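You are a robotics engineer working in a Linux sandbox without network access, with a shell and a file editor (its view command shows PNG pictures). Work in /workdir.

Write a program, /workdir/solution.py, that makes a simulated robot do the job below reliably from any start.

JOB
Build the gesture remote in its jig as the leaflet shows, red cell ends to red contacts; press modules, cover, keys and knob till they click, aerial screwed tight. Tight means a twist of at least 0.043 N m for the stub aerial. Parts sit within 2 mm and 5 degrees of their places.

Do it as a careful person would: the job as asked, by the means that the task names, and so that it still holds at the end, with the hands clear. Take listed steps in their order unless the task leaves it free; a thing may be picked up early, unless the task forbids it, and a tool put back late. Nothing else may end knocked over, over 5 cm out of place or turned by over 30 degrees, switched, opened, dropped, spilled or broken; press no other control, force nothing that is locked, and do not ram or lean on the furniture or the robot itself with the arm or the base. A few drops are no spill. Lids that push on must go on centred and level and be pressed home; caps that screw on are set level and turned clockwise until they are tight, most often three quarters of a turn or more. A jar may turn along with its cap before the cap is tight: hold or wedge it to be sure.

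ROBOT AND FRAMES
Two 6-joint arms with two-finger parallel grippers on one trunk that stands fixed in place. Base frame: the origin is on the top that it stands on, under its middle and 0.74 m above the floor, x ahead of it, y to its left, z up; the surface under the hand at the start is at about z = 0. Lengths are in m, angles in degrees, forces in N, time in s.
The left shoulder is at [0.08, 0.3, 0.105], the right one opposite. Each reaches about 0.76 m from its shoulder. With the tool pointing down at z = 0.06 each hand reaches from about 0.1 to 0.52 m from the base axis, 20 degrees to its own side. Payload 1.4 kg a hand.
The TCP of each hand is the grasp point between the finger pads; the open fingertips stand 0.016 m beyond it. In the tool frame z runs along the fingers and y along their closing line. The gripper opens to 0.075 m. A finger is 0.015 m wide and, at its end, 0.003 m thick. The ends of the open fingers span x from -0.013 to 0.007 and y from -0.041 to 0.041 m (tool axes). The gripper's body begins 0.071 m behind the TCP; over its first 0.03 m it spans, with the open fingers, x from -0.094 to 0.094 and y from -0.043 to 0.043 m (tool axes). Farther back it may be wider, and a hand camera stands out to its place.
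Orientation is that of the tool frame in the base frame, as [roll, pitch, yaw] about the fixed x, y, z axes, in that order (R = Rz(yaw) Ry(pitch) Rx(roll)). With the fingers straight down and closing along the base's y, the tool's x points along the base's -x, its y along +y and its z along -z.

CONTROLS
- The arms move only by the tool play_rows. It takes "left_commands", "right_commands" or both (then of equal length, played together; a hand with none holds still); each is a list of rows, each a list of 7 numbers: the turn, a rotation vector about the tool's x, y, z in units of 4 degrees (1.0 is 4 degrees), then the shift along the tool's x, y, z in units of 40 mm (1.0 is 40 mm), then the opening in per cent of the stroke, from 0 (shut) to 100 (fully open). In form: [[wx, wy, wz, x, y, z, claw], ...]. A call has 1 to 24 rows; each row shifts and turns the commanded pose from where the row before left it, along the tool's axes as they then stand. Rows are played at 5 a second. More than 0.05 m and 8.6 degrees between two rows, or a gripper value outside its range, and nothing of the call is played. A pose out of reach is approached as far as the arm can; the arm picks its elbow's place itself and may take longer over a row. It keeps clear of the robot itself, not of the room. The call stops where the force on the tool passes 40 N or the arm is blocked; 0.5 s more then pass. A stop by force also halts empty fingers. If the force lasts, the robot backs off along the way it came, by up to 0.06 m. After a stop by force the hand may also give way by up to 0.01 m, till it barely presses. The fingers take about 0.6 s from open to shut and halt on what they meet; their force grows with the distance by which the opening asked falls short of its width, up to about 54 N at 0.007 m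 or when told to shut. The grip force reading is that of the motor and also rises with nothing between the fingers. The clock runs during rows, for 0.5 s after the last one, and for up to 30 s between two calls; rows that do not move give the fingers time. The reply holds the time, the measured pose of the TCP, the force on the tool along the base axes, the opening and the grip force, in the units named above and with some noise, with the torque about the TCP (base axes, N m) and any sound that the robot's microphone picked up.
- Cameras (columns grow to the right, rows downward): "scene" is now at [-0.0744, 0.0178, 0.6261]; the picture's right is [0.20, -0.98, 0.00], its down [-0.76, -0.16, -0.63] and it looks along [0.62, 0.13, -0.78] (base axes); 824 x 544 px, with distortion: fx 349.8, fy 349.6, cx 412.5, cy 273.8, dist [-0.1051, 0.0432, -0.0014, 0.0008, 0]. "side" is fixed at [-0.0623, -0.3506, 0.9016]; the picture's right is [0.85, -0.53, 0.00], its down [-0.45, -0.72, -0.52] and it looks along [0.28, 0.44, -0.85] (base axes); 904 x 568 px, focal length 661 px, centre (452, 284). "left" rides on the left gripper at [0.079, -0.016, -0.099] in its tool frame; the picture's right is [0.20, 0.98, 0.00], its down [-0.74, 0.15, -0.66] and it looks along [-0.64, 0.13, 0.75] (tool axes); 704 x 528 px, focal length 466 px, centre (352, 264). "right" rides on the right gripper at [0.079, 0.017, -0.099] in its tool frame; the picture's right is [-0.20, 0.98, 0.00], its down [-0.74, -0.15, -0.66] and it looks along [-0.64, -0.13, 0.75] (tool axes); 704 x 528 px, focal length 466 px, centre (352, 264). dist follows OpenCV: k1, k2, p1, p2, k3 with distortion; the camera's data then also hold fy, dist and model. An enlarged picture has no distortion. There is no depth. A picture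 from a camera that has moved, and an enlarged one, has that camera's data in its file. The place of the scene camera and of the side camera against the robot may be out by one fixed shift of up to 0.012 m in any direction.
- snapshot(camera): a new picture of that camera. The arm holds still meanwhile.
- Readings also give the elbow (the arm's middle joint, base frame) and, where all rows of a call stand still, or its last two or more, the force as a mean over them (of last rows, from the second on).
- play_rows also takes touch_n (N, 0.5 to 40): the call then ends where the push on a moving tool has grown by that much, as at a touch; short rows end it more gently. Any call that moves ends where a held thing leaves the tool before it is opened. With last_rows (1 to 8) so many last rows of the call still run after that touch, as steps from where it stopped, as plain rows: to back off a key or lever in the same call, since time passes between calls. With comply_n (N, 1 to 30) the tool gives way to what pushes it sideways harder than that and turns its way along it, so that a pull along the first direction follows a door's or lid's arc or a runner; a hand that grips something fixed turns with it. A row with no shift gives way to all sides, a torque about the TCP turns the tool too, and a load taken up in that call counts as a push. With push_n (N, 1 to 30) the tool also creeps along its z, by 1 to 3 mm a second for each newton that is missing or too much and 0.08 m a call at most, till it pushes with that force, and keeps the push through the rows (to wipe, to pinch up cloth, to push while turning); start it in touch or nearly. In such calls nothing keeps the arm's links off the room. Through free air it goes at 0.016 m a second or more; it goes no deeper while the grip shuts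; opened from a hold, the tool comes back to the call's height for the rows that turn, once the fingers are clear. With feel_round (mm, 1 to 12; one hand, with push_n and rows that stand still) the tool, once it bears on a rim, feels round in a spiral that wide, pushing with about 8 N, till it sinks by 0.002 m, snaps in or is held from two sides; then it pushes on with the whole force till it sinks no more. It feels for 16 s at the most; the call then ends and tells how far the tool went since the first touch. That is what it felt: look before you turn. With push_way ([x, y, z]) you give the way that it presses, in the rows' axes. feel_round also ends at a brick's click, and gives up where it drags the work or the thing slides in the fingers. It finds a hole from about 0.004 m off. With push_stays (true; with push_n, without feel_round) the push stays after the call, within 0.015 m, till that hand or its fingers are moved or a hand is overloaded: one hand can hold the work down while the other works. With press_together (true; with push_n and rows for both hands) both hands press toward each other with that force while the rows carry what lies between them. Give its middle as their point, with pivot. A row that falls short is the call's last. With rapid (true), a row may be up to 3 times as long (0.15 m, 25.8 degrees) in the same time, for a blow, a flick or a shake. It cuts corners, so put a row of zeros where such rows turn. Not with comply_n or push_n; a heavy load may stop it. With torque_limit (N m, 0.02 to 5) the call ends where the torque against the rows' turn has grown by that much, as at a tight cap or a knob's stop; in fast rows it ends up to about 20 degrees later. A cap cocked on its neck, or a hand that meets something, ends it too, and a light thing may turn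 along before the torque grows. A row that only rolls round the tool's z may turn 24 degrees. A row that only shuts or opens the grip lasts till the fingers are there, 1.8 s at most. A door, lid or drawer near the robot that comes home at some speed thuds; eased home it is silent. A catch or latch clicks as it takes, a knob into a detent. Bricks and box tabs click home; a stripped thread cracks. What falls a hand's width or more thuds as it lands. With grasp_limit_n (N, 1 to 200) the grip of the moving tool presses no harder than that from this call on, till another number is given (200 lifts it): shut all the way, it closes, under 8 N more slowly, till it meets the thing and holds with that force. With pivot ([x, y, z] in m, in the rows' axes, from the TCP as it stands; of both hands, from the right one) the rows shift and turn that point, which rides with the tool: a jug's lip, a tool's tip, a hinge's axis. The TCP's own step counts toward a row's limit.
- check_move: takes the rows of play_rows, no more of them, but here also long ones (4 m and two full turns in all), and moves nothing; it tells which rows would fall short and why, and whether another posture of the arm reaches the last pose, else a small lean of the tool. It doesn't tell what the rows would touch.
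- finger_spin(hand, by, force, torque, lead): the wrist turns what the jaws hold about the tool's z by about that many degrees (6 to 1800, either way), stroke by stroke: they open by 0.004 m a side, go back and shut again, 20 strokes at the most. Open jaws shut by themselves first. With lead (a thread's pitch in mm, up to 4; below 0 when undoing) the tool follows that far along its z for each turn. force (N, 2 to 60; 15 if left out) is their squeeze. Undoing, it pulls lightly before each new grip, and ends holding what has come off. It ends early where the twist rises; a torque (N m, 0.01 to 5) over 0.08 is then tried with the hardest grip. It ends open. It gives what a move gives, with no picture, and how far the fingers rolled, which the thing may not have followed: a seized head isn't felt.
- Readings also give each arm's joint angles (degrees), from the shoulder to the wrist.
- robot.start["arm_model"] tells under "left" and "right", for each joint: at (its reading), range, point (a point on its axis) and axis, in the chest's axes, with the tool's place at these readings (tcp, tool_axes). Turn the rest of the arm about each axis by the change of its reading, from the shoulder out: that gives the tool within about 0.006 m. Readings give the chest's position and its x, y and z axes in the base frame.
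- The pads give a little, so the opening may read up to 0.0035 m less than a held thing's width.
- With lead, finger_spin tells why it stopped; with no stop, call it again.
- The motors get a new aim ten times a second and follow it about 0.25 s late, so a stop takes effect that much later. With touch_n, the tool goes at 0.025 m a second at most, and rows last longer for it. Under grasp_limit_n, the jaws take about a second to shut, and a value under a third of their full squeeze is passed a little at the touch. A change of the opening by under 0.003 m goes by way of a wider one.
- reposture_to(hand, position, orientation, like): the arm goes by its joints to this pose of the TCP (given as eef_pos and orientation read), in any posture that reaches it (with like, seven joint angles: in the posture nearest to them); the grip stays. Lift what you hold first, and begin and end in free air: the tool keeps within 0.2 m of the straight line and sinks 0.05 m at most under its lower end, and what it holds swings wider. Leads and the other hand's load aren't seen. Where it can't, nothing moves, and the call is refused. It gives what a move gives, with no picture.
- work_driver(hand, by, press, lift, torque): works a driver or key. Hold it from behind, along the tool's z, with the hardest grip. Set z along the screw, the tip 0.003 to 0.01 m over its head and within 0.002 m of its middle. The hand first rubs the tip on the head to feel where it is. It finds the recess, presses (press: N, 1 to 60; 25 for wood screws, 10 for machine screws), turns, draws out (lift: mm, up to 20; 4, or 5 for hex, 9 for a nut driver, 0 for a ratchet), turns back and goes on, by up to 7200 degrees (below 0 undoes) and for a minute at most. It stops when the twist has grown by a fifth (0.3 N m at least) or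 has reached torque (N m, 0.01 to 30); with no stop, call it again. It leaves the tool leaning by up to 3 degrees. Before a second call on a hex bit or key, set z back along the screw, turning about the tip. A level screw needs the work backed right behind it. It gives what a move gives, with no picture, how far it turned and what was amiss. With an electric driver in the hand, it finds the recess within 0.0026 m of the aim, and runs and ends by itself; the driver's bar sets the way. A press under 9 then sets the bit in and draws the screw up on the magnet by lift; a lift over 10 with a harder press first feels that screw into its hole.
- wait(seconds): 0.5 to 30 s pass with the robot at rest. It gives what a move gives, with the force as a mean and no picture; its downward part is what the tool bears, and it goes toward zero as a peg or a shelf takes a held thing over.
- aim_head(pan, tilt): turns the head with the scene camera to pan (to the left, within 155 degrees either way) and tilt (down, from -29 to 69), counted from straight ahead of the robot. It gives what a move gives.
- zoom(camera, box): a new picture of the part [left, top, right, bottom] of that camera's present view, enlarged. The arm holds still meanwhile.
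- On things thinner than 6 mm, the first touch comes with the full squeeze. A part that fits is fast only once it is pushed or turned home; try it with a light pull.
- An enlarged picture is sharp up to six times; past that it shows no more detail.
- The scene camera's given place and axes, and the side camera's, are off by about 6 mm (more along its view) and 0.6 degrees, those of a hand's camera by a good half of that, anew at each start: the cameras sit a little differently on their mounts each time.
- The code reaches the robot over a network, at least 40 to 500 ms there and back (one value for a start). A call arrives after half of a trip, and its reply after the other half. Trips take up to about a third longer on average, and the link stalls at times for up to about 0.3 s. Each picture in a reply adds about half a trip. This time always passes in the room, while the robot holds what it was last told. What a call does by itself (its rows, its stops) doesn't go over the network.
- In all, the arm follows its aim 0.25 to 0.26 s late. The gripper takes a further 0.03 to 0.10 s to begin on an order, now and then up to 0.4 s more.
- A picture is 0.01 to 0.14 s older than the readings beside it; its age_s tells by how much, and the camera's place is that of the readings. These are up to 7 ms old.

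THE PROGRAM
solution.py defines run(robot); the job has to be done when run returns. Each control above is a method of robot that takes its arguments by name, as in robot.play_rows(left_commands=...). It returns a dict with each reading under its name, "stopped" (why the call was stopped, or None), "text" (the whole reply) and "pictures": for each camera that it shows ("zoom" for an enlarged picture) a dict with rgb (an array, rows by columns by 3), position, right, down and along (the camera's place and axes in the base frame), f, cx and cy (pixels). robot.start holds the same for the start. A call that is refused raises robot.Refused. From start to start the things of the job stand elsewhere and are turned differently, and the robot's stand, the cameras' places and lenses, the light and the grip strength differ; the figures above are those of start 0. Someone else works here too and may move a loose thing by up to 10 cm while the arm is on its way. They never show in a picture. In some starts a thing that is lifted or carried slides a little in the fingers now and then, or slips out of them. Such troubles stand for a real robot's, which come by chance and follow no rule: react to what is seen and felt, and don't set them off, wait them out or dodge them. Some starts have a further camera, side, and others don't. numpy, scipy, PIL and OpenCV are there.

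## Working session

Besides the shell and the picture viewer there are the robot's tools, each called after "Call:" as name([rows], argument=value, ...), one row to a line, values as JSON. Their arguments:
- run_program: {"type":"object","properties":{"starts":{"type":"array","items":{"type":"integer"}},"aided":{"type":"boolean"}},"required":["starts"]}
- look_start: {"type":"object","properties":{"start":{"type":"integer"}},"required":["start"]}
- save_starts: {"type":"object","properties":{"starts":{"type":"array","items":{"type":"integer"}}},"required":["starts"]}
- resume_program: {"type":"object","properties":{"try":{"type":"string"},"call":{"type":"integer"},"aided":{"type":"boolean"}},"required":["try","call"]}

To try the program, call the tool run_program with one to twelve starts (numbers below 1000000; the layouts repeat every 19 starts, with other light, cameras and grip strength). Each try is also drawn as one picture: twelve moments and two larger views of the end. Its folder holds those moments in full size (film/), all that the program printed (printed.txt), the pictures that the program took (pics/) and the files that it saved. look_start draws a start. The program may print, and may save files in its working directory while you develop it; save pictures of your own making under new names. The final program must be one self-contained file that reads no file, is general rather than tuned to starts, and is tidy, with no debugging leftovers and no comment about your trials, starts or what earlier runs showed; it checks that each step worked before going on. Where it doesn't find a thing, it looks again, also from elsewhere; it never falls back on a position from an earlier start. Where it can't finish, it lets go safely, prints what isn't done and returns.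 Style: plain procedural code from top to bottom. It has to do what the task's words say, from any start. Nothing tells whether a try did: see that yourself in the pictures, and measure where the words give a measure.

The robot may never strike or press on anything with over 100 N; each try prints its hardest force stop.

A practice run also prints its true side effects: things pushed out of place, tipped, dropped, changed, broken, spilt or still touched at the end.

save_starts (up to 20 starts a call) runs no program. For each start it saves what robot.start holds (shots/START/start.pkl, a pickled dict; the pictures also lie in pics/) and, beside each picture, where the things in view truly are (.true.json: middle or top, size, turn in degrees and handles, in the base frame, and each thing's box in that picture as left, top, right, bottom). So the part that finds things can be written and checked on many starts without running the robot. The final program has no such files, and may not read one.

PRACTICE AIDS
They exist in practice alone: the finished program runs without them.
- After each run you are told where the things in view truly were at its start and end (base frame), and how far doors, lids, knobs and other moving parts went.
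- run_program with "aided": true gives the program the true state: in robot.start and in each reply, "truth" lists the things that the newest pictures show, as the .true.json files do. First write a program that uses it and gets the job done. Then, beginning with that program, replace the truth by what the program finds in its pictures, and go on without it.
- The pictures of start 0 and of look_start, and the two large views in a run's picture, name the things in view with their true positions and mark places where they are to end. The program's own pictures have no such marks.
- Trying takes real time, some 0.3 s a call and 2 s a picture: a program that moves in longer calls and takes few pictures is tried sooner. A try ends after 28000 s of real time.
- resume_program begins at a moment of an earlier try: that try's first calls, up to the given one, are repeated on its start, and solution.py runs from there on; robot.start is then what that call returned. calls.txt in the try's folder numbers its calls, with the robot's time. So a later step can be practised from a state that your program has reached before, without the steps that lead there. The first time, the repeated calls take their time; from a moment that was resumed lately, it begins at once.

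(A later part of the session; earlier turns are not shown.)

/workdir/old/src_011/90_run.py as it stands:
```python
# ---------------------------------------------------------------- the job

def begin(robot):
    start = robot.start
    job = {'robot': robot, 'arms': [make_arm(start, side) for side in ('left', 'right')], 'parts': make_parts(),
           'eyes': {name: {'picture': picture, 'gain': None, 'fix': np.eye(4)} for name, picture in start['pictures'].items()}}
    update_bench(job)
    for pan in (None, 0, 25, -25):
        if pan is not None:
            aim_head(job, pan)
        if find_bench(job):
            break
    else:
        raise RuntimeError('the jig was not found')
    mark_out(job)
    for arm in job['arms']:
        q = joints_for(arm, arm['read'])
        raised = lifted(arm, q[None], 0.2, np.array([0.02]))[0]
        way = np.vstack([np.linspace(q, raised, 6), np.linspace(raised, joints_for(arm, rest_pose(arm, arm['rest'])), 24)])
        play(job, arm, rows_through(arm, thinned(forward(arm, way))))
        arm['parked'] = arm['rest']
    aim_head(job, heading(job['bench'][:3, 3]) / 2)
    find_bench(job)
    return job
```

```bash
cd /workdir; cat src/90_run.py src/70_skills.py
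```

```text
# ---------------------------------------------------------------- the job

MOST_TRIES = 9


def make_job(robot):
    start, parts = robot.start, make_parts()
    job = {'robot': robot, 'arms': [make_arm(start, side) for side in ('left', 'right')], 'parts': parts, 'at work': parts[0],
           'eyes': {name: {'picture': picture, 'gain': None, 'fix': np.eye(4)} for name, picture in start['pictures'].items()}}
    update_bench(job)
    return job


def get_ready(job):
    """Find the jig, swing the arms aside, find the parts and calibrate the arms."""
    for pan in (None, 0, 25, -25):
        if pan is not None:
            aim_head(job, pan)
        if find_bench(job):
            break
    else:
        raise RuntimeError('the jig was not found')
    mark_out(job)
    for arm in job['arms']:
        q = joints_for(arm, arm['read'])
        raised = lifted(arm, q[None], 0.2, np.array([0.02]))[0]
        way = np.vstack([np.linspace(q, raised, 6), np.linspace(raised, joints_for(arm, rest_pose(arm, arm['rest'])), 24)])
        play(job, arm, rows_through(arm, thinned(forward(arm, way))))
        arm['parked'] = arm['rest']
    aim_head(job, heading(job['bench'][:3, 3]) / 2)
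    find_bench(job)
    survey(job, job['parts'])
    for arm in job['arms']:
        calibrate_arm(job, arm)
    checkpoint(job, 'calibrated')  #DEV


def handle(job, part):
    """Take a part once: to its place, or to where it can be gripped better."""
    put_back(job)
    job['at work'] = part
    if part['T'] is None:
        seek(job, part)
    if look_over(job, part):
        return
    plan = pick_up(job, part)
    tool = plan['to'] @ part['grips'][plan['grip']]
    if plan['home']:
        fit_part(job, plan['arm'], tool)
    else:
        set_down(job, plan['arm'], tool, lowest(part, plan['to']))


def build(job):
    """Work through the leaflet's steps; one that cannot be finished ends the work."""
    for kind in ('cell', 'board', 'module', 'cover', 'key', 'knob', 'aerial'):
        while left := [part for part in job['parts'] if part['kind'] == kind and not part['done']]:
            part = min(left, key=lambda part: part['tries'] // 3)
            if part['tries'] >= MOST_TRIES:
                raise RuntimeError('gave up on the %s' % part['name'])
            part['tries'] += 1
            try:
                handle(job, part)
            except (RuntimeError, ValueError, job['robot'].Refused) as trouble:
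                print('Trying again: %s.' % trouble)
                log_trouble(job, trouble)  #DEV
            checkpoint(job, 'after ' + part['name'])  #DEV


def clear_away(job):
    """Leave both hands empty and clear of the work."""
    for _ in range(3):
        try:
            put_back(job)
            for arm in job['arms']:
                if 'rest' in arm:
                    park(job, arm)
            return
        except (RuntimeError, ValueError, job['robot'].Refused) as trouble:
            print('While clearing away: %s.' % trouble)


def run(robot):
    robot = Counting(robot)  #DEV
    job = make_job(robot)
    try:
        get_ready(job)
        build(job)
    except (RuntimeError, ValueError, robot.Refused) as trouble:
        print('Stopped: %s.' % trouble)
        log_trouble(job, trouble)  #DEV
    clear_away(job)
    left = [part['name'] for part in job['parts'] if not part['done']]
    print('Not fitted: %s.' % ', '.join(left) if left else 'The remote is built.')
    log_end(job)  #DEV
# ---------------------------------------------------------------- taking, carrying and setting down

GRIP_FORCE = 40


def look_at(job, arm, part):
    """Measure a loose part from the hand; that it lies on mat or table also tells the hand's height. False if it is not there."""
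    shape = part['shape']
    middle, big = carry(part['T'], shape['middle']), shape['radius'] > 0.05
    view = take_view(job, arm['side']) if big else take_view(job, arm['side'], middle, 0.06 + shape['radius'])
    set_exposure(job, view)
    locate_hand(job, arm, view, [2.0, 2.0, 0.2], 0.1)
    if big:
        found = max((refine(job, view, part, part['T'], tilt, (0, -3, 3)) for tilt in (1.5, 5)), key=lambda one: one['share'])
        found = found if found['share'] > 0.25 and found['fill'] > 0.3 else None
    else:
        found = search(job, view, part, project(view, middle), 0.022)
    log_view(job, 'look ' + part['name'], view, [(shape, found['T'])] if found else [], name=part['name'], before=part['T'])  #DEV
    log(job, 'look', part['name'], found and (found['share'], found['fill']), found and (carry(found['T'], shape['middle']) - middle) / MM, found and angle_between(found['T'][:3, 2], UP), found and lowest(part, found['T']) / MM)  #DEV
    part['T'] = found['T'] if found else None
    if found:
        gap = min((lowest(part, part['T']) - level for level in (0.0, MAT_TOP)), key=abs)
        if gap < 4 * MM:
            sight = carry(part['T'], shape['middle']) - view['T'][:3, 3]
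            part['T'], arm['fix'] = shifted(part['T'], -gap * sight / sight[2]), shifted(arm['fix'], -0.7 * gap * sight / sight[2])
    return found is not None


def widest_gap(job, part, T, width, gaps):
    """The first of the gaps, in mm beside a part, that leaves the fingers clear of other things; else the last."""
    charts = surroundings(job, T[:3, 3], part)
    return MM * next((gap for gap in gaps if crowding(charts, T[None], np.array([width]), gap * MM)[0] < 1), gaps[-1])


def let_go(job, arm, gap, rise=0.03):
    set_opening(arm, arm['held width'] + 2 * gap)
    arm['held'] = None
    play(job, arm, [], 2)
    lift(job, arm, rise)


def hover(job, part):
    """Plan a grip, and bring the hand over the part till what it sees there no longer changes the plan."""
    looked = None
    for count in range(6):
        plan = plan_part(job, part, looked if count > 2 else None)
        arm, target = plan['arm'], plan['from'] @ part['grips'][plan['grip']]
        rise = max(0.03, carry(part['T'], part['shape']['corners'])[:, 2].max() + 0.015 - (target[2, 3] - FINGERTIP))
        mm, degrees = apart(hand_pose(arm), above(arm, target, rise))
        log(job, 'plan', part['name'], arm['side'], plan['cost'], plan['home'], 'tilt', angle_between(target[:3, 2], -UP), mm, degrees)  #DEV
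        if looked is arm and mm < 20 and degrees < 25:
            return plan, target, rise
        take_turn(job, arm)
        set_opening(arm, part['widths'][plan['grip']] + 0.012)
        travel(job, arm, above(arm, target, rise))
        if not look_at(job, arm, part):
            raise RuntimeError('the %s is not where it was' % part['name'])
        looked = arm
    raise RuntimeError('found no steady way to grip the %s' % part['name'])


def pick_up(job, part):
    """Take a part, and give the plan for it."""
    plan, target, rise = hover(job, part)
    arm, width = plan['arm'], part['widths'][plan['grip']]
    gap = widest_gap(job, part, target, width, (5, 3.5, 2.5))
    set_opening(arm, width + 2 * gap)
    settle(job, arm, above(arm, target, rise), 2.0, 1)
    sink(job, arm, target, (rise / MM - 8, 14, 9, 4, 0), 0.8)
    if miss(arm, target)[2] > 1.5:
        sink(job, arm, target, [0], 0.8)
    if np.linalg.norm(miss(arm, target)) > 3.5:
        lift(job, arm, 0.03)
        raise RuntimeError('the fingers did not get round the %s' % part['name'])
    arm['claw'], arm['held width'] = 0.0, width
    play(job, arm, [], 3, grasp_limit_n=GRIP_FORCE)
    log(job, 'grip', width / MM, arm['opening'] / MM, miss(arm, target), 'gap', gap / MM)  #DEV
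    if not -4 * MM < arm['opening'] - width < 2.5 * MM:
        arm['held width'] = max(width, arm['opening'])
        let_go(job, arm, gap)
        raise RuntimeError('the fingers missed the %s' % part['name'])
    off = carry(inverse(hand_pose(arm)), target[:3, 3]) * [1, 0, 1]
    arm['held'], arm['in hand'], arm['taken at'] = part, pose(off) @ inverse(part['grips'][plan['grip']]), hand_pose(arm)
    arm['taken level'], part['T'] = lowest(part, part['T']), None
    lift(job, arm, 0.03)
    return plan


def look_in_hand(job, arm, mm=2.0):
    """Measure how the held part lies in the fingers; where it may have slid, search more widely.

    The distance of a small part shows only roughly in its size, so what the grip told of it still counts.
    """
    part = arm['held']
    shape, big = part['shape'], part['shape']['radius'] > 0.05
    middle = carry(hand_pose(arm) @ arm['in hand'], shape['middle'])
    view = take_view(job, arm['side'], None if big else middle, 0.028 + 1.6 * shape['radius'])
    hand, others, size, fits = hand_pose(arm), bench_things(job), view['f'] / 0.14 * MM, []
    pads, axes = carry(hand, 0.012 * UP), np.kron(np.eye(2), hand[:3, :3])
    for slide, pitch in [(mm, 0)] + [(4.0, pitch) for pitch in (0, -12, 12, -25, 25, -40, 40)]:
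        if not fits or fits[0][1] < 0.45:
            guess = nudged(hand @ arm['in hand'], np.r_[0, 0, 0, hand[:3, 1] * np.radians(pitch / (1 + 2 * big))], pads)
            weights = weights_from(axes @ spread([slide, 0.8, slide], [1.5, 2 * slide, 1.5]) @ axes.T, pads - guess[:3, 3])
            T = coarse_align(view, shape, guess, others, int(2.5 * slide * size))
            fits.append(fit_edges([view], shape, T, others, guess, weights, [max(2, int(r * size)) for r in (1.8, 1.0, 0.5, 0.4)]))
    T, share, _ = max(fits, key=lambda fit: fit[1] * (1 if fit is fits[0] else 0.8))
    log(job, 'in hand', part['name'], share, difference(inverse(hand) @ T, arm['in hand']) * DEV_UNITS, 'w', arm['opening'] / MM, np.array([100 * fit[1] for fit in fits[:8 * (len(fits) > 1)]]))  #DEV
    log_view(job, 'hand ' + part['name'], view, [(shape, T)] + view['in front'])  #DEV
    if share > 0.22:
        moved, sight = carry(T, shape['middle']) - carry(hand @ arm['in hand'], shape['middle']), unit(middle - view['T'][:3, 3])
        doubt = 0.5 * (not big and np.linalg.norm(np.cross(moved, sight)) < 2.5 * MM)
        arm['in hand'] = inverse(hand) @ shifted(T, -doubt * (moved @ sight) * sight)


def set_down(job, arm, T, level):
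    """Set the held part down with the tool at about T, on a surface at that level."""
    part = arm['held']
    travel(job, arm, above(arm, T, 0.03))
    look_in_hand(job, arm)
    T = shifted(T, UP * (level - lowest(part, T @ arm['in hand'])))
    sink(job, arm, T, (15, 6), 1.0)
    glide(job, arm, T, touch_n=6)
    part['T'] = hand_pose(arm) @ arm['in hand']
    let_go(job, arm, widest_gap(job, part, hand_pose(arm), arm['held width'], (6, 4, 2.5)))
    look_at(job, arm, part)


def put_back(job):
    """Set whatever a hand still holds down where it was taken from."""
    for arm in job['arms']:
        if arm['held'] is not None:
            set_down(job, arm, arm['taken at'], arm['taken level'])
```

```bash
cd /workdir; cat src/60_plan.py
```

```text
# ---------------------------------------------------------------- choosing grips

PICK_GAP, RELEASE_GAP, CELL_DROP = 2.5 * MM, 2.0 * MM, 5 * MM


def goal_of(job, part):
    return job['bench'] @ part['place']


def release_pose(job, part):
    """Where a part is let go: a cell a little over its cradle, which has no room for fingers; all else in its place."""
    return shifted(goal_of(job, part), CELL_DROP * (part['kind'] == 'cell') * UP)


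def levelled(part, T):
    """The same pose of a round part, turned about its axis so that its y lies level."""
    if len(part['turns']) < 12:
        return T
    axis = unit(rotation_vector(part['turns'][1, :3, :3]))
    trials = T @ pose(R=turn(axis, np.arange(360.0)))
    return trials[trials[:, 2, 2 if part['kind'] == 'cell' else 0].argmax()] if abs(T[2, :3] @ axis) < 0.9 else T


def screwing_strain(arm, T):
    """The strokes run from the wrist's roll at T toward the end of its range; the arm is most stretched at a roll of zero."""
    roll = np.nan_to_num(np.degrees(joints_to_reach(arm, T)[:, 5]))
    return np.where((0 < roll) & (roll < 95), strain(arm, T, 0.01) + ((roll - 20) / 45) ** 2, np.inf)


def grip_costs(job, part, T, fitting):
    """For each arm and each grip: the least cost of taking it with the part at T, and the pose of the part that it goes with."""
    charts = surroundings(job, carry(T, part['shape']['middle']), part)
    alike = T @ part['turns']
    tools = alike[:, None] @ part['grips']
    usable = ((angle_between(tools[..., :3, 2], -UP) < (32 if fitting else 52)) & (np.abs(tools[..., 2, 1]) < 0.55)
              & (part['fitting'] | (not fitting)))
    costs = np.full((2,) + usable.shape, np.inf)
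    screwing = fitting and part['kind'] == 'aerial'
    costs[:, usable] = [(screwing_strain if screwing else strain)(arm, tools[usable]) + 6 * tools[usable][:, 2, 1] ** 2
                        for arm in job['arms']]
    usable = np.isfinite(costs).any(0)
    costs[:, usable] += crowding(charts, tools[usable], np.broadcast_to(part['widths'], usable.shape)[usable],
                                 RELEASE_GAP if fitting else PICK_GAP)
    if not fitting:
        for arm, cost in zip(job['arms'], costs):
            mm, degrees = apart(tools[usable], hand_pose(arm))
            cost[usable] += np.minimum(degrees / 60, 0.5) + 0.3 * (mm > 120)
    return costs.min(1), alike[costs.argmin(1)]


def fittings(job, part):
    if 'fittings' not in part:
        part['fittings'] = grip_costs(job, part, release_pose(job, part), True)
    return part['fittings']


def free_spots(job, part, arms):
    """Places on the mat or the table with room to put a part down, handy for the arms; and the headings that fit there."""
    shape, centre = part['shape'], np.array([0.3, 0.0])
    chart = widened(height_map(fixed_things(job) + loose_things(job, part), centre, 0.55, 0.004), 0.008)
    spots = np.stack(np.meshgrid(np.arange(0.12, 0.5, 0.015), np.arange(-0.4, 0.41, 0.015), [0.0]), -1).reshape(-1, 3)
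    inside = within_mat(job, spots) / MM
    spots[:, 2] = np.where(inside > 0, MAT_TOP, 0.0)
    reach = sum(((np.linalg.norm(spots - arm['foot'], axis=1) - 0.3) / 0.08) ** 2 for arm in arms) + 1.0 * (inside < 0)
    spots, reach = spots[np.abs(inside) > 28], reach[np.abs(inside) > 28]
    found = []
    for margin in (0.03, 0.018, 0.008):
        if shape['radius'] < 0.05:
            half = np.array([1, 1]) * (shape['radius'] + margin)
        else:
            half = shape['high'][:2] + margin / 3
        footprint = np.stack(np.meshgrid(*[np.linspace(-h, h, int(h / 0.006) + 2) for h in half], [0.0]), -1).reshape(-1, 3)
        footprint = footprint[np.linalg.norm(footprint, axis=1) <= (half[0] if shape['radius'] < 0.05 else 1)]
        footprints = carry(turns_about(UP, 24 if shape['radius'] >= 0.05 else 1), footprint)
        for index in np.argsort(reach)[:500]:
            if all(np.linalg.norm(spots[index] - other[0]) > 0.035 for other in found):
                fits = (heights_at(chart, footprints + spots[index]) < spots[index, 2] + 0.5 * MM).all(1)
                if fits.any():
                    found.append((spots[index], np.resize(fits, 24), (0.03 - margin) * 60))
                    if len(found) % 3 == 0:
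                        break
    return found


def tipping(part, up):
    """For the upward directions in a part's frame: how far it would topple, and how far from upright it would then lie."""
    rests = carry(part['turns'], part['rests'])
    if len(part['turns']) > 12:
        axis = unit(rotation_vector(part['turns'][1, :3, :3]))
        off = np.abs(angle_between(up, axis)[..., None] - angle_between(part['rests'], axis))
    else:
        off = angle_between(up[..., None, None, :], rests).min(-2)
    return off.min(-1), angle_between(part['rests'], UP)[off.argmin(-1)]


def put_downs(part, picks):
    """The best ways to set a part down level with the fingers, as near upright as can be: cost, grip, pitch, height, tilt."""
    grip, pitch = [a.ravel() for a in np.meshgrid(np.flatnonzero(np.isfinite(picks)), np.arange(-50, 51, 5.0))]
    tools = tool_pose(np.zeros(3), 0, pitch)
    parts = tools @ inverse(part['grips'][grip])
    topple, tilt = tipping(part, parts[:, 2, :3])
    keep = topple <= {'key': 26, 'knob': 31, 'module': 16, 'cell': 26}.get(part['kind'], 2)
    grip, pitch, tools, parts, topple, tilt = [a[keep] for a in (grip, pitch, tools, parts, topple, tilt)]
    resting = -carry(parts, part['shape']['corners'])[..., 2].min(1)
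    height = np.maximum(resting, 1.5 * MM - carry(tools, HAND[:, :3])[..., 2].min(1))
    cost = (picks[grip] + part['costs'][grip] + (topple / 14) ** 2 + (height - resting) / MM + (pitch / 35) ** 2
            + np.where(tilt > 1, 6 + tilt / 12, 0))
    cost[height - resting > (3.5 if part['kind'] != 'aerial' else 0.5) * MM] = np.inf
    chosen, kinds = [], set()
    for i in np.argsort(cost):
        kind = (pitch[i] // 10, tilt[i], tuple(np.round(part['grips'][grip[i], :3, 1])))
        if np.isfinite(cost[i]) and kind not in kinds and len(chosen) < 10:
            kinds.add(kind)
            chosen.append((cost[i] - (pitch[i] / 35) ** 2, grip[i], pitch[i], height[i], tilt[i]))
    return chosen


def onward_cost(job, part, T, places):
    """The cost of fitting a part from each of the upright poses, leaving aside what lies near it."""
    best = np.full(len(T), np.inf)
    for arm, costs in zip(job['arms'], places + part['costs']):
        grips = [g for g in np.argsort(costs)[:12] if np.isfinite(costs[g])]
        if grips:
            tools = (T[:, None] @ part['turns'][::max(1, len(part['turns']) // 4)])[:, :, None] @ part['grips'][grips]
            best = np.minimum(best, (strain(arm, tools) + costs[grips]).min((1, 2)))
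    return best


def plan_part(job, part, only=None):
    """Choose arm and grip to take a part with, and where it goes then: home, or down again for a better grip."""
    (places, goals), (picks, poses) = fittings(job, part), grip_costs(job, part, levelled(part, part['T']), False)
    picks[[only is not None and arm is not only for arm in job['arms']]] += 5
    costs = picks + 1.5 * places + part['costs']
    a, g = np.unravel_index(costs.argmin(), costs.shape)
    best = {'cost': costs[a, g], 'arm': job['arms'][a], 'grip': g, 'from': poses[a, g], 'to': goals[a, g], 'home': True}
    fitter = job['arms'][places.min(1).argmin()]
    for a, arm in enumerate(job['arms']):
        if best['cost'] < picks[a].min() + 1.5 * places.min() + 3:
            continue
        ways = put_downs(part, picks[a])
        for spot, fits, squeeze in free_spots(job, part, [arm, fitter]) if ways else []:
            charts = surroundings(job, spot, part)
            for cost, g, pitch, height, tilt in ways:
                tools = tool_pose(spot + height * UP, np.arange(0, 360, 15.0), pitch)
                tools[:, :2, 3] += spot[:2] - carry(tools @ inverse(part['grips'][g]), part['shape']['middle'][None])[:, 0, :2]
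                laid = tools @ inverse(part['grips'][g])
                costs = cost + 3 + squeeze + strain(arm, tools) + crowding(charts, tools, np.full(24, part['widths'][g]), PICK_GAP)
                costs[~fits[np.round(heading(laid[:, :3, 0]) / 15).astype(int) % 24]] = np.inf
                if costs.min() > best['cost']:
                    continue
                if tilt < 1:
                    righted = pose(laid[:, :3, 3], np.array([turn_between(T[:3, 2], UP) @ T[:3, :3] for T in laid]))
                    costs += onward_cost(job, part, righted, 1.5 * places)
                else:
                    costs += 1.5 * places.min() + 3 * (tools[:, :3, 0] @ unit(spot - arm['foot'])) ** 2
                if costs.min() < best['cost']:
                    best = {'cost': costs.min(), 'arm': arm, 'grip': g, 'from': poses[a, g], 'to': laid[costs.argmin()],
                            'home': False}
    if not np.isfinite(best['cost']):
        raise RuntimeError('no way to grip the %s' % part['name'])
    return best
```

```bash
cd /workdir; cat src/55_find.py
```

```text
# ---------------------------------------------------------------- finding the parts

def set_exposure(job, view):
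    """Scale a view's brightness so that mat and table look as they should."""
    grid = picture_grid(view, 24)
    expected = look_along(view, bench_things(job) + loose_things(job) + view['in front'], grid)[4]
    scales = np.geomspace(0.2, 2.5, 60, dtype=np.float32)
    seen = sample(smooth_image(view, 1.5), grid)
    fits = np.log(TINT_ODDS[expected, tint_index(seen * scales[:, None, None])] + 1e-5).sum(1)
    view['gain'] = view['gain'] * scales[(gaussian_filter(fits, 2) - 10 * np.log(scales) ** 2).argmax()]


def outline_mask(view, things, grow):
    mask = np.zeros(view['size'][::-1], np.uint8)
    for shape, T in things:
        points = carry(T, shape['corners'])
        pixels, ahead = project(view, points), carry(inverse(view['T']), points)[:, 2] > 0.02
        for ring in shape['rings']:
            if ahead[ring].all():
                cv2.fillConvexPoly(mask, cv2.convexHull(np.clip(pixels[ring], -2e4, 2e4).astype(np.int32)), 1)
    return cv2.dilate(mask, np.ones((2 * int(grow) + 1,) * 2, np.uint8)) > 0


def robot_mask(job, view):
    """Where a view may show the robot."""
    if view['in front']:
        return outline_mask(view, view['in front'] + held_things(arm_of(job, view['camera'])), 3)
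    solids, hands = [cone('any', 0, 0, 0, 45, 115), box('any', -40, 0, 0, 200, 100, 50)], []
    for arm in job['arms']:
        foot = arm['foot'][:2] + arm['errors'][6:8]
        solids += [box('any', *foot / MM - [6, 0], 0, 5, 92, 210), cone('any', *foot / MM, 0, 140, 90)]
        balls = arm_balls(arm, joints_for(arm, arm['read'])) / MM
        solids += [cone('any', x, y, z - 0.7 * r, z + 0.7 * r, 2.2 * r, sides=8) for (x, y, z), r in zip(balls, BALL_RADII / MM)]
        hands.append((make_shape(finger_solids(arm['opening']) + PALM), hand_pose(arm)))
    return outline_mask(view, hands + [(make_shape(solids), np.eye(4))], 2)


def unexplained_patches(job, view):
    """Patches in a view that have a loose part's colour and are no known thing; small black ones come last."""
    shares = colour_shares(smooth_image(view))
    scale = view['f'] / max(view['T'][2, 3], 0.1)
    known, robot = outline_mask(view, loose_things(job), 3 * MM * scale + 1), robot_mask(job, view)
    built, patches = built_solids(job) + JIG, []
    for colour in {part['colour'] for part in job['parts'] if not part['done']}:
        same = [solid for solid in built if LOOKS_LIKE.get(solid[0], solid[0]) in (colour, 'any')
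                or (solid[0], colour) == ('board', 'green')]
        mask = (shares[colour] + shares['green'] * (colour == 'board') > 0.5) & ~known
        if same:
            mask &= ~outline_mask(view, [(make_shape(same), job['bench'])], 2.5 * MM * scale + 1)
        core = np.ones((max(2, int((6 if colour in ('white', 'black') else 1.5) * MM * scale + 0.5)),) * 2, np.uint8)
        _, labels, stats, middles = cv2.connectedComponentsWithStats(cv2.morphologyEx(mask.astype(np.uint8), cv2.MORPH_OPEN, core))
        on_robot = np.bincount(labels[robot], minlength=len(stats)) / stats[:, 4].clip(1)
        largest = max(part['shape']['radius'] for part in job['parts'] if part['colour'] == colour and not part['done'])
        for (_, _, wide, high, area), middle, share in zip(stats[1:], middles[1:], on_robot[1:]):
            point = at_height(view, middle, MAT_TOP)
            metres = carry(inverse(view['T']), point)[2] / view['f']
            if (on_table(job, point) and metres > 0 and 25 * MM ** 2 < area * metres ** 2 < 6 * largest ** 2
                    and (share < 0.25 or colour not in ('white', 'black'))):
                patches.append({'colour': colour, 'pixel': middle, 'point': point, 'size': max(wide, high) * metres,
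                                'area': area * metres ** 2})
    return sorted(patches, key=lambda patch: (patch['colour'] in ('black', 'white') and patch['area'] < 0.002, -patch['area']))


def evidence_maps(view, part, pixels, cell):
    """For each of a part's colours: how much the pixels speak for it and against the ground."""
    own = {LOOKS_LIKE.get(name, name) for name in part['shape']['colours']}
    shares = colour_shares(sample(smooth_image(view, max(0.5, 0.3 * cell)), pixels), own)
    ground = shares['mat'] + shares['wood']
    shares['board'] = shares['green'] = shares['board'] + shares['green']
    usable = in_picture(view, pixels, 1) & (sample(outline_mask(view, view['in front'], 2).astype(np.float32), pixels) < 0.5)
    maps = {name: 0.5 - 0.8 * ground if name == 'any' else 1.4 * shares[name] - 0.4 - 0.4 * ground for name in own}
    return {name: (value * usable).astype(np.float32) for name, value in maps.items()}


def painted(view, part, T, pixels, nearer_than=np.inf):
    """Which of the pixels a part at T would show in each of its colours; sides count less, as they mirror the ground."""
    shape = part['shape']
    distance, face = cast_rays(shape, T, view['T'][:3, 3], rays(view, pixels.reshape(-1, 2)))
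    names = np.array([LOOKS_LIKE.get(name, name) for name in shape['colours']])[shape['owner'][face]]
    weight = (distance < nearer_than) * np.where((names == 'white') & (shape['planes'][face, :3] @ T[2, :3] < 0.4), 0.2, 1.0)
    return {name: ((names == name) * weight).reshape(pixels.shape[:2]).astype(np.float32) for name in set(names)}


def pixel_window(middle, cell, half):
    steps = np.arange(-half, half + 1) * cell
    return np.stack(np.meshgrid(steps, steps), -1) + middle


def resting_pose(view, part, R, pixel, level):
    """A part turned by R, with its middle at the pixel and its lowest point at the level."""
    shape = part['shape']
    rise = -((shape['corners'] - shape['middle']) @ R[2]).min()
    return pose(at_height(view, pixel, level + rise), R) @ pose(-shape['middle'])


def lowest(part, T):
    return carry(T, part['shape']['corners'])[:, 2].min()


def agreement(job, view, part, T):
    """How much of the view a part at T explains, in square mm, and what share of its own outline that is."""
    middle = carry(T, part['shape']['middle'])
    metres = np.linalg.norm(middle - view['T'][:3, 3]) / view['f']
    cell = 1.2 * part['shape']['radius'] / metres / 24
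    pixels = pixel_window(project(view, middle), cell, 24)
    behind = look_along(view, bench_things(job)[:1], pixels.reshape(-1, 2))[0] + 3 * MM
    maps, masks = evidence_maps(view, part, pixels, cell), painted(view, part, T, pixels, behind)
    total = sum((maps[name] * mask).sum() for name, mask in masks.items())
    shown = sum(((maps[name] != 0) * mask).sum() for name, mask in masks.items())
    return total * (cell * metres / MM) ** 2, total / max(shown, 0.4 * sum(mask.sum() for mask in masks.values()), 1)


def bore_forward(view, part, T):
    """Turn a cap's pose end for end if the end that faces the camera says so."""
    height = part['shape']['high'][2]
    facing = T[:3, 2] @ unit(view['T'][:3, 3] - T[:3, 3])
    ring = carry(turns_about(UP, 16), np.array([[1.0, 0, 0], [2.0, 0, 0], [4.8, 0, 0], [5.8, 0, 0]]) * MM)
    light = sample(smooth_image(view), project(view, carry(T, ring + UP * height * (facing > 0)))).sum(-1)
    hollow = np.median(light[:, :2]) < 0.85 * np.median(light[:, 2:])
    if abs(facing) > 0.25 and hollow != (facing < 0):
        return T @ pose(UP * height, turn(ASIDE, 180))
    return T


def propped(job, part, T):
    """Whether a part at T lies in one of its own ways, or leans on something."""
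    if tipping(part, T[2, :3])[0] < 6:
        return True
    corners = carry(T, part['shape']['corners'])
    points = np.vstack([np.linspace(corners[a], corners[b], 8) for a, b in part['shape']['edges']])
    chart = height_map(fixed_things(job) + loose_things(job, part), T[:3, 3], part['shape']['radius'] + 0.02, MM)
    heights = heights_at(widened(chart, 2 * MM), points)
    return np.any((heights > points[:, 2] - 2.5 * MM) & (heights > points[:, 2].min() + 3 * MM))


def refine(job, view, part, T, tilt, twists=(0,)):
    """Fit a loose part's edges, letting it tilt by about that many degrees. Gives the pose and how good it is."""
    shape, big = part['shape'], part['shape']['radius'] > 0.05
    others = bench_things(job) + loose_things(job, part)
    size = view['f'] / np.linalg.norm(T[:3, 3] - view['T'][:3, 3]) * MM
    rise = 10 if big else 2.5 if view['in front'] else 0.5 + tilt / 4
    weights = weights_from(spread([20, 20, rise], [tilt, tilt, 12]), T[:3, :3] @ shape['middle'])
    aligned = coarse_align(view, shape, T, others, int((12 if big else 4) * size) + 1, twists)
    reaches = [int(np.clip(r * size, 2, 24)) for r in ((6, 3, 1.5, 1) if big else (2.4, 1.3, 0.7))]
    T, share, _ = fit_edges([view], shape, aligned, others, T, weights, reaches, 250)
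    area, fill = agreement(job, view, part, T)
    score = (area + 0.5 * (shape['radius'] / MM) ** 2 * share) * (0.3 + share) * (1 if propped(job, part, T) else 0.7)
    return {'part': part, 'T': T, 'share': share, 'fill': fill, 'score': score}


def likely_poses(job, view, part, pixel, reach):
    """The poses, lying any way within some metres of a pixel, in which a part best covers its colours; and how they may tilt."""
    shape, ground = part['shape'], at_height(view, pixel, MAT_TOP)
    cell = 1.25 * shape['radius'] * view['f'] / np.linalg.norm(ground - view['T'][:3, 3]) / 16
    slack = int(np.ceil(reach / (1.25 * shape['radius'] / 16)))
    maps = evidence_maps(view, part, pixel_window(pixel, cell, 16 + slack), cell)
    window, trials, chosen = pixel_window(pixel, cell, 16), [], []
    level = MAT_TOP * (within_mat(job, ground) > -0.005)
    for index, up in enumerate(part['lies']):
        same = np.sum(carry(part['turns'], up[None])[:, 0] @ up > 0.999)
        for facing in np.arange(0, 360 / same, 15):
            R = turn(UP, facing) @ turn_between(up, UP)
            masks = painted(view, part, resting_pose(view, part, R, pixel, level), window)
            scores = sum(cv2.matchTemplate(maps[name], mask, cv2.TM_CCORR) for name, mask in masks.items())
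            _, score, _, at = cv2.minMaxLoc(scores)
            trials.append((score * (1.15 if index == 0 else 1), index, R, pixel + (np.array(at) - slack) * cell))
    trials.sort(key=lambda trial: -trial[0])
    for score, index, R, middle in trials:
        alike = [other for other in chosen if other[0] == index]
        if score > max(0.75 * trials[0][0], 0) and len(chosen) < 6 and len(alike) < 2 and all(
                apart(pose(R=R) @ part['turns'], pose(R=other[1]))[1].min() > 35 for other in alike):
            chosen.append((index, R, middle))
    poses = []
    for index, R, middle in chosen:
        built = view['T'][2, 3] + rays(view, middle)[2] * min(look_along(view, bench_things(job), middle[None])[0][0], 2)
        for level in (0, MAT_TOP, built):
            T = resting_pose(view, part, R, middle, level)
            inside = within_mat(job, carry(T, shape['middle']))
            if (inside < 0.008 if level == 0 else inside > -0.002 if level == MAT_TOP else level > MAT_TOP + 2 * MM):
                poses.append((T, 1 if index == 0 else 2.5 if index < len(part['rests']) else 9))
    return poses


def is_twin(job, view, part, T):
    """Whether a part at T would show just where another of its sort is known to be."""
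    sight = unit(carry(T, part['shape']['middle']) - view['T'][:3, 3])
    return any(np.linalg.norm(np.cross(carry(other['T'], other['shape']['middle']) - view['T'][:3, 3], sight)) < 6 * MM
               for other in job['parts'] if other is not part and other['name'] == part['name'] and other['T'] is not None)


def search(job, view, part, pixel, reach):
    """The likeliest pose of a part near a pixel, with how good it is; or None."""
    twists = (0, -5, 5) if part['shape']['radius'] > 0.02 else (0,)
    known = [] if part['T'] is None or np.linalg.norm(project(view, carry(part['T'], part['shape']['middle'])) - pixel) > 1 else [part['T']]
    found = ([refine(job, view, part, T, tilt, twists) for T, tilt in likely_poses(job, view, part, pixel, reach)]
             + [refine(job, view, part, T, 1.5, twists) for T in known])
    log(job, '  search', part['name'], [(round(f['score']), round(float(f['share']), 2), round(float(f['fill']), 2), round(float(angle_between(f['T'][:3, 2], UP)))) for f in found])  #DEV
    best = max([one for one in found if not is_twin(job, view, part, one['T'])], key=lambda one: one['score'], default=None)
    if best is None or (best['fill'] < 0.3 and best['share'] < 0.5):
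        return None
    freed = refine(job, view, part, best['T'], 8)
    best = freed if freed['score'] > 1.07 * best['score'] else best
    if part['kind'] in ('key', 'knob'):
        best['T'] = bore_forward(view, part, best['T'])
    return best if best['share'] > 0.28 else None


def well_in_view(view, part, T):
    pixels = project(view, carry(T, part['shape']['corners']))
    return in_picture(view, pixels, 3).mean() > (0.6 if part['shape']['radius'] > 0.05 else 0.97)


def is_missing(job, part):
    return part['T'] is None and not part['done'] and all(arm['held'] is not part for arm in job['arms'])


def covered(view, things, pixel):
    return outline_mask(view, things, 4)[tuple(np.round(pixel[::-1]).astype(int))]


def forget_absent(job, view):
    """Forget the places of loose parts where the view shows bare ground."""
    robot, shares = robot_mask(job, view), colour_shares(smooth_image(view))
    for part in job['parts']:
        if part['T'] is not None and not part['done'] and well_in_view(view, part, part['T']):
            outline = outline_mask(view, [(part['shape'], part['T'])], 0)
            rows, columns = np.nonzero(outline & ~robot)
            if len(rows) > 0.8 * outline.sum() > 0:
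                some = np.c_[columns, rows][::len(rows) // 200 + 1]
                open_to_view = look_along(view, [(part['shape'], part['T'])] + bench_things(job)[:1], some)[1] != 1
                if open_to_view.mean() > 0.7 and (shares['mat'] + shares['wood'])[rows, columns].mean() > 0.88:
                    log(job, 'gone', part['name'])  #DEV
                    part['T'] = None


def explain_view(job, view):
    """Give the unexplained patches in a view to the missing parts that suit them best."""
    taken = []
    for patch in unexplained_patches(job, view)[:10]:
        kinds = {part['name']: part for part in job['parts'][::-1] if is_missing(job, part) and part['colour'] == patch['colour']
                 and 0.03 < patch['area'] / part['shape']['radius'] ** 2 < 6}
        if not covered(view, taken, patch['pixel']):
            found = [search(job, view, part, patch['pixel'], 0.9 * part['shape']['radius']) for part in kinds.values()]
            best = max([one for one in found if one], key=lambda one: one['score'], default=None)
            if best:
                part = best['part']
                taken.append((part['shape'], best['T']))
                if well_in_view(view, part, best['T']) and best['share'] * best['fill'] > 0.2:
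                    part['T'] = best['T']
                    log(job, 'found', part['name'], carry(best['T'], part['shape']['middle']) / MM, angle_between(best['T'][:3, 2], UP), best['share'], best['fill'])  #DEV


def scan(job, camera):
    """Look over all that a camera sees, with a closer look at each patch that may be a missing part."""
    view = take_view(job, camera)
    if job['eyes'][camera]['gain'] is None:
        balance_colours(job, view)
    set_exposure(job, view)
    forget_absent(job, view)
    log_view(job, 'scan ' + camera, view, loose_things(job))  #DEV
    looked = []
    for patch in unexplained_patches(job, view):
        if (any(is_missing(job, part) and part['colour'] == patch['colour'] for part in job['parts']) and len(looked) < 25
                and not covered(view, loose_things(job), patch['pixel'])
                and all(np.linalg.norm(patch['point'] - point) > 0.02 for point in looked)):
            looked.append(patch['point'])
            close = take_view(job, camera, patch['point'], max(0.1, 1.5 * patch['size']))
            set_exposure(job, close)
            explain_view(job, close)
            log_view(job, 'close ' + patch['colour'], close, loose_things(job))  #DEV


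def aim_head(job, pan):
    note_reply(job, job['robot'].aim_head(pan=float(pan), tilt=55))


def survey(job, wanted):
    """Look for parts with the head, with the arms put in one place and another. False if some stay missing."""
    ahead = heading(job['bench'][:3, 3]) / 2
    for short_by in (0, 50, 100):
        for pan in (ahead, ahead + 30, ahead - 30):
            if any(is_missing(job, part) for part in wanted):
                for arm in job['arms']:
                    park(job, arm, short_by)
                aim_head(job, pan)
                scan(job, 'scene')
    return not any(is_missing(job, part) for part in wanted)


def comb(job, part):
    """Look for a part with the hands' cameras, over the whole bench and from several sides."""
    spots = [job['bench'][:3, 3] * [1, 1, 0]] + [np.array([x, y, 0]) for y in (0.15, 0.4, -0.15, -0.4) for x in (0.42, 0.17)]
    for swivel in (0, 80, -80):
        for spot in spots:
            arm = job['arms'][int(spot[1] < 0)]
            if is_missing(job, part) and on_table(job, spot - [0.05, 0, 0]):
                take_turn(job, arm)
                set_opening(arm, 0.075)
                try:
                    travel(job, arm, viewpoint(job, arm, spot, swivel, 0, 0, 0.2))
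                except RuntimeError:
                    continue
                scan(job, arm['side'])


def seek(job, part):
    """Find a part that is not where it was: from where the hand stands, then with the head, then with both hands."""
    for arm in job['arms']:
        if arm['parked'] is None:
            scan(job, arm['side'])
    if not survey(job, [part]):
        comb(job, part)
    if is_missing(job, part):
        part['tries'] += 2
        raise RuntimeError('the %s was not found' % part['name'])
```

```bash
cd /workdir; cat src/75_fit.py
```

```text
# ---------------------------------------------------------------- fitting parts, and checking them

AIM_OFFSETS = np.array([(0, 0, 0), (0, 0, 0), (0.9, 0, 0), (-0.9, 0, 0), (0, 0.9, 0), (0, -0.9, 0)]) * MM
CAUGHT_ABOVE = {'module': 4.4, 'key': 3.2, 'knob': 4.4, 'aerial': 5.5}
SEATED_WITHIN = {'cell': 3.0, 'board': 2.2, 'aerial': 8.0}
COVER_PRESSES = [(7, -18), (-38, -8), (37, -18)]
SCREW_GRIP, SCREW_PITCH, TIGHT_TWIST = 25, MM, 0.085


def fine_turns(part):
    """The turns that leave a part the same; those of a round one in half degrees."""
    turns = part['turns']
    return turns if len(turns) < 12 else pose(R=rotation(np.arange(720)[:, None] * rotation_vector(turns[1, :3, :3]) / 30))


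def tool_for(arm, goal, like):
    """The tool pose that puts the held part at the goal, turned so that the tool stands most as in like."""
    tools = goal @ fine_turns(arm['held']) @ inverse(arm['in hand'])
    return tools[apart(tools, like)[1].argmin()]


def look_at_remote(job, arm):
    view = take_view(job, arm['side'])
    set_exposure(job, view)
    locate_hand(job, arm, view)
    locate_remote(job, arm, view)
    log_view(job, 'aim', view, [(job['remote shape'], job['bench'])])  #DEV
    return view


def aim_part(job, arm, like, mm):
    """The tool's pose that puts the held part where it is to be let go, by the hand's own view of both."""
    part = arm['held']
    look_at_remote(job, arm)
    look_in_hand(job, arm, mm)
    T = tool_for(arm, release_pose(job, part), like)
    mm, degrees = apart(T, like)
    log(job, 'aimed', mm, degrees)  #DEV
    crowded = (mm > 5 or degrees > 10) and np.isinf(
        crowding(surroundings(job, T[:3, 3], part), shifted(T, 2 * MM * UP)[None], np.array([arm['held width']]), MM)[0])
    if crowded or joint_room(joints_to_reach(arm, T)) < 0:
        raise RuntimeError('the %s lies awkwardly in the fingers' % part['name'])
    return T


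def push(job, arm, force):
    down = hand_pose(arm)[:3, :3].T @ -UP
    play(job, arm, [], 8, push_n=force, push_way=[float(x) for x in down])


def lower_cell(job, arm, T):
    """The flat end goes in first with room to spare, and is then drawn up to its contact so that the nub clears the other."""
    redward = goal_of(job, arm['held'])[:3, 0] * MM
    sink(job, arm, shifted(T, 1.5 * redward), (11, 9, 7.5, 4.2))
    glide(job, arm, shifted(hand_pose(arm), -5 * redward), stride=0.003)
    log(job, 'drawn', miss(arm, T))  #DEV
    for _ in range(2):
        if miss(arm, T)[2] > 0.8:
            glide(job, arm, shifted(hand_pose(arm), -miss(arm, T)[2] * MM * UP), stride=0.003)


def enter(job, arm, like):
    """Lower the held part into its place; where it catches on the rim, draw back and aim anew."""
    part = arm['held']
    kind, entry = part['kind'], (part['entry'] - CELL_DROP * (part['kind'] == 'cell')) / MM
    square, clear = 0.2 if part['shape']['radius'] > 0.05 else 0.5, 38 if kind == 'cover' else entry + 12
    travel(job, arm, above(arm, like, (clear + 5) * MM))
    checkpoint(job, 'over ' + part['name'], like)  #DEV
    for offset in AIM_OFFSETS:
        T = aim_part(job, arm, like, 2.0)
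        settle(job, arm, above(arm, T, (clear + 3) * MM), 1.5, 2)
        sink(job, arm, T, (clear, clear - 3, 24, 17, entry + 6), square)
        T = aim_part(job, arm, like, 0.8)
        if np.linalg.norm(miss(arm, T)[:2]) > 4:
            lift(job, arm, (clear - entry) * MM)
            continue
        if kind == 'cell':
            lower_cell(job, arm, T)
        else:
            T = shifted(T, turn(UP, heading(T[:3, 0])) @ offset)
            sink(job, arm, T, entry + np.array([4, 2.7, 1.6]), square)
            for rise in (0.9, 0.2):
                if np.linalg.norm(miss(arm, T)[:2]) > 0.5:
                    sink(job, arm, T, [entry + rise], square)
            log(job, 'over', part['name'], miss(arm, T), offset / MM)  #DEV
            glide(job, arm, shifted(hand_pose(arm), -(miss(arm, T)[2] + 0.5) * MM * UP), 3, 0.003)
        log(job, 'lowered', part['name'], miss(arm, T))  #DEV
        log_truth(job, part, arm)  #DEV
        if miss(arm, T)[2] < CAUGHT_ABOVE.get(kind, np.inf):
            return
        lift(job, arm, (clear + 3 - miss(arm, T)[2]) * MM)
    raise RuntimeError('the %s did not go in' % part['name'])


def fit_at_place(job, view, part):
    """Measure a part that should sit in its place. Gives how far it is off in the picture, in mm at its worst corner."""
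    shape, goal = part['shape'], goal_of(job, part)
    others, size, fits = bench_things(job), view['f'] / 0.15 * MM, []
    for rise, dip in [(0, 0), (0.5, 0), (1, 0)] + [(0.3, 8), (0.47, 13), (0.47, -13)] * (part['kind'] == 'cell'):
        guess = nudged(goal, np.r_[rise * part['entry'] * UP, -np.radians(dip) * goal[:3, 1]])
        T = coarse_align(view, shape, guess, others, int(3 * size)) if rise else guess
        weights = weights_from(spread([1.5, 1.5, 0.5 + rise], [3 + 5 * rise, 3 + 5 * rise, 3]), guess[:3, :3] @ shape['middle'])
        T, share, _ = fit_edges([view], shape, T, others, guess, weights, [max(2, int(r * size)) for r in (1.8, 1.0, 0.5, 0.4)])
        fits.append((share * (0.92 if rise else 1) + 0.5 * agreement(job, view, part, T)[1], share, T))
    _, share, T = max(fits, key=lambda fit: fit[0])
    part['T'], alike = T, T @ fine_turns(part)
    moved = carry(alike[apart(alike, goal)[1].argmin()], shape['corners']) - carry(goal, shape['corners'])
    off = np.linalg.norm(np.cross(moved, unit(goal[:3, 3] - view['T'][:3, 3])), axis=1).max() / MM
    log(job, 'placed', part['name'], np.array([100 * fit[0] for fit in fits]), share, difference(T, goal) * DEV_UNITS, 'off', off)  #DEV
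    return off if share > 0.25 else np.inf


def look_at_place(job, arm, part):
    shape, part['T'] = part['shape'], goal_of(job, part)
    view = look_at_remote(job, arm)
    if shape['radius'] < 0.05:
        view = take_view(job, arm['side'], carry(part['T'], shape['middle']), 0.03 + 1.6 * shape['radius'])
    off = fit_at_place(job, view, part)
    log_view(job, 'placed ' + part['name'], view, [(shape, part['T'])])  #DEV
    log_truth(job, part)  #DEV
    return off


def press(job, arm, part, spot):
    """Press on a part's top with the shut fingertips, till it clicks."""
    top = COVER_HEIGHT * MM if part['kind'] == 'cover' else part['shape']['high'][2]
    point, R = carry(goal_of(job, part), np.r_[np.array(spot) * MM, top]), hand_pose(arm)[:3, :3]
    T = pose(point - R @ [1.5 * MM, 0, FINGERTIP], R)
    arm['claw'] = 0.0
    play(job, arm, [], 3)
    settle(job, arm, above(arm, T, 0.022), 1.5, 2)
    sink(job, arm, T, (17, 13, 9, 5), 1.0)
    glide(job, arm, shifted(hand_pose(arm), -miss(arm, T)[2] * MM * UP), 1, 0.003)
    for force in (10, 18, 26):
        if not part['fast']:
            push(job, arm, force)
            log(job, 'pressed', force, miss(arm, T), part['fast'])  #DEV
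    set_opening(arm, 0.004)
    lift(job, arm, 0.02)
    set_opening(arm, 0.04)
    lift(job, arm, 0.012)


def swivel(job, arm, T, first, last):
    """Turn the hand clockwise about the stud, from and to so many degrees past the pose T. Gives the twist at the end."""
    stud = carry(job['bench'], np.r_[STUD, 0] * MM)
    angles = np.linspace(first, last, int(abs(last - first) / 7) + 2)[1:]
    poses = [nudged(T, -np.r_[SCREW_PITCH * angle / 360 * UP, np.radians(angle) * UP], stud) for angle in angles]
    play(job, arm, rows_through(arm, [command_for(arm, P) for P in poses]), 2)
    return arm['twist']


def gap_under(job, arm, part):
    """How far the aerial's foot stands above its seat, in mm."""
    look_at_remote(job, arm)
    goal = goal_of(job, part)
    view = take_view(job, arm['side'], carry(goal, 0.012 * UP), 0.025)
    reaches = [max(2, int(reach * view['f'] / 0.15 * MM)) for reach in (2.5, 1.0, 0.5, 0.4)]
    T, share, _ = fit_edges([view], part['shape'], shifted(goal, 1.5 * MM * UP), bench_things(job), goal,
                            spread([0.5, 0.5, 3], 1), reaches)
    log(job, 'gap under', share, difference(T, goal) * DEV_UNITS)  #DEV
    log_view(job, 'foot', view, [(part['shape'], T)])  #DEV
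    return difference(T, goal)[2] / MM


def screw_on(job, arm, part):
    """Turn the aerial stroke by stroke till it is down and tight, and let go of it.

    The grip is so light that it slips before the thread can strip. The twist counts beyond what the open hand reads.
    """
    part['T'], arm['held'], start, idle = goal_of(job, part), None, hand_pose(arm), []
    checkpoint(job, 'set aerial')  #DEV
    span = np.clip(110 - np.degrees(joints_for(arm, arm['read'])[5]), 20, 90)
    for _ in range(int(1500 / span)):
        arm['claw'] = 0.0
        play(job, arm, [], 3, grasp_limit_n=SCREW_GRIP)
        gripped, T = arm['opening'] > 0.6 * arm['held width'], hand_pose(arm)
        twist = np.mean([swivel(job, arm, T, first, first + span / 3) for first in np.arange(3) * span / 3])
        set_opening(arm, arm['held width'] + 0.012)
        play(job, arm, [], 2)
        swivel(job, arm, start, span, -6)
        idle.append(swivel(job, arm, start, -6, 0))
        settle(job, arm, start, 0.8, 2)
        log(job, 'spin', span, 'twist', twist, 'idle', idle[-1], np.median(idle), gripped, miss(arm, start))  #DEV
        part['fast'] = twist - np.median(idle) > TIGHT_TWIST and gap_under(job, arm, part) < 1.5
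        if part['fast'] or not gripped:
            break
    let_go(job, arm, 0.02, 0.075)


def check_part(job, arm, part):
    """Look whether a part sits in its place, pressing it home if it has yet to click; mark it as done if it does."""
    kind, off = part['kind'], look_at_place(job, arm, part)
    for spot in COVER_PRESSES if kind == 'cover' else [(0, 0)] if kind in CLICKING else []:
        if not part['fast'] and off < part['entry'] / MM + 3:
            press(job, arm, part, spot)
            off = look_at_place(job, arm, part)
    part['done'] = off < SEATED_WITHIN[kind] if kind in ('cell', 'board') else part['fast']
    log(job, 'DONE' if part['done'] else 'NOT YET', part['name'], 'fast', part['fast'], 'off', off)  #DEV
    update_bench(job)
    return off


def fit_part(job, arm, like):
    """Set the held part in its place, make it fast, let go and check it."""
    part = arm['held']
    kind = part['kind']
    enter(job, arm, like)
    for force in (7, 11, 16) if kind in CLICKING else [] if kind == 'cell' else [4]:
        if not part['fast']:
            push(job, arm, force)
            log(job, 'pushed', force, miss(arm, tool_for(arm, goal_of(job, part), like)), part['fast'])  #DEV
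    if kind == 'aerial':
        screw_on(job, arm, part)
    else:
        part['T'], gap = goal_of(job, part), widest_gap(job, part, hand_pose(arm), arm['held width'], (5, 4, 3, 2.5, 2))
        log(job, 'release gap', gap / MM)  #DEV
        let_go(job, arm, gap)
    check_part(job, arm, part)


def look_over(job, part):
    """Give a part that lies about in its place another look and another press or turn. False if it must come out again."""
    mm, degrees = apart(part['T'] @ fine_turns(part), goal_of(job, part))
    if not np.any((mm < part['entry'] / MM + 2) & (degrees < 15)):
        return False
    costs, goals = fittings(job, part)
    a, g = np.unravel_index((costs + part['costs']).argmin(), costs.shape)
    arm, tool = job['arms'][a], goals[a, g] @ part['grips'][g]
    take_turn(job, arm)
    set_opening(arm, part['widths'][g] + 0.014)
    travel(job, arm, above(arm, tool, 0.07 if part['kind'] == 'aerial' else 0.04))
    if check_part(job, arm, part) < SEATED_WITHIN['aerial'] and part['kind'] == 'aerial':
        arm['held width'] = part['widths'][g]
        sink(job, arm, tool, (55, 40, 25, 12, 5, 2), 0.8)
        screw_on(job, arm, part)
        check_part(job, arm, part)
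        return True
    return part['done']
```

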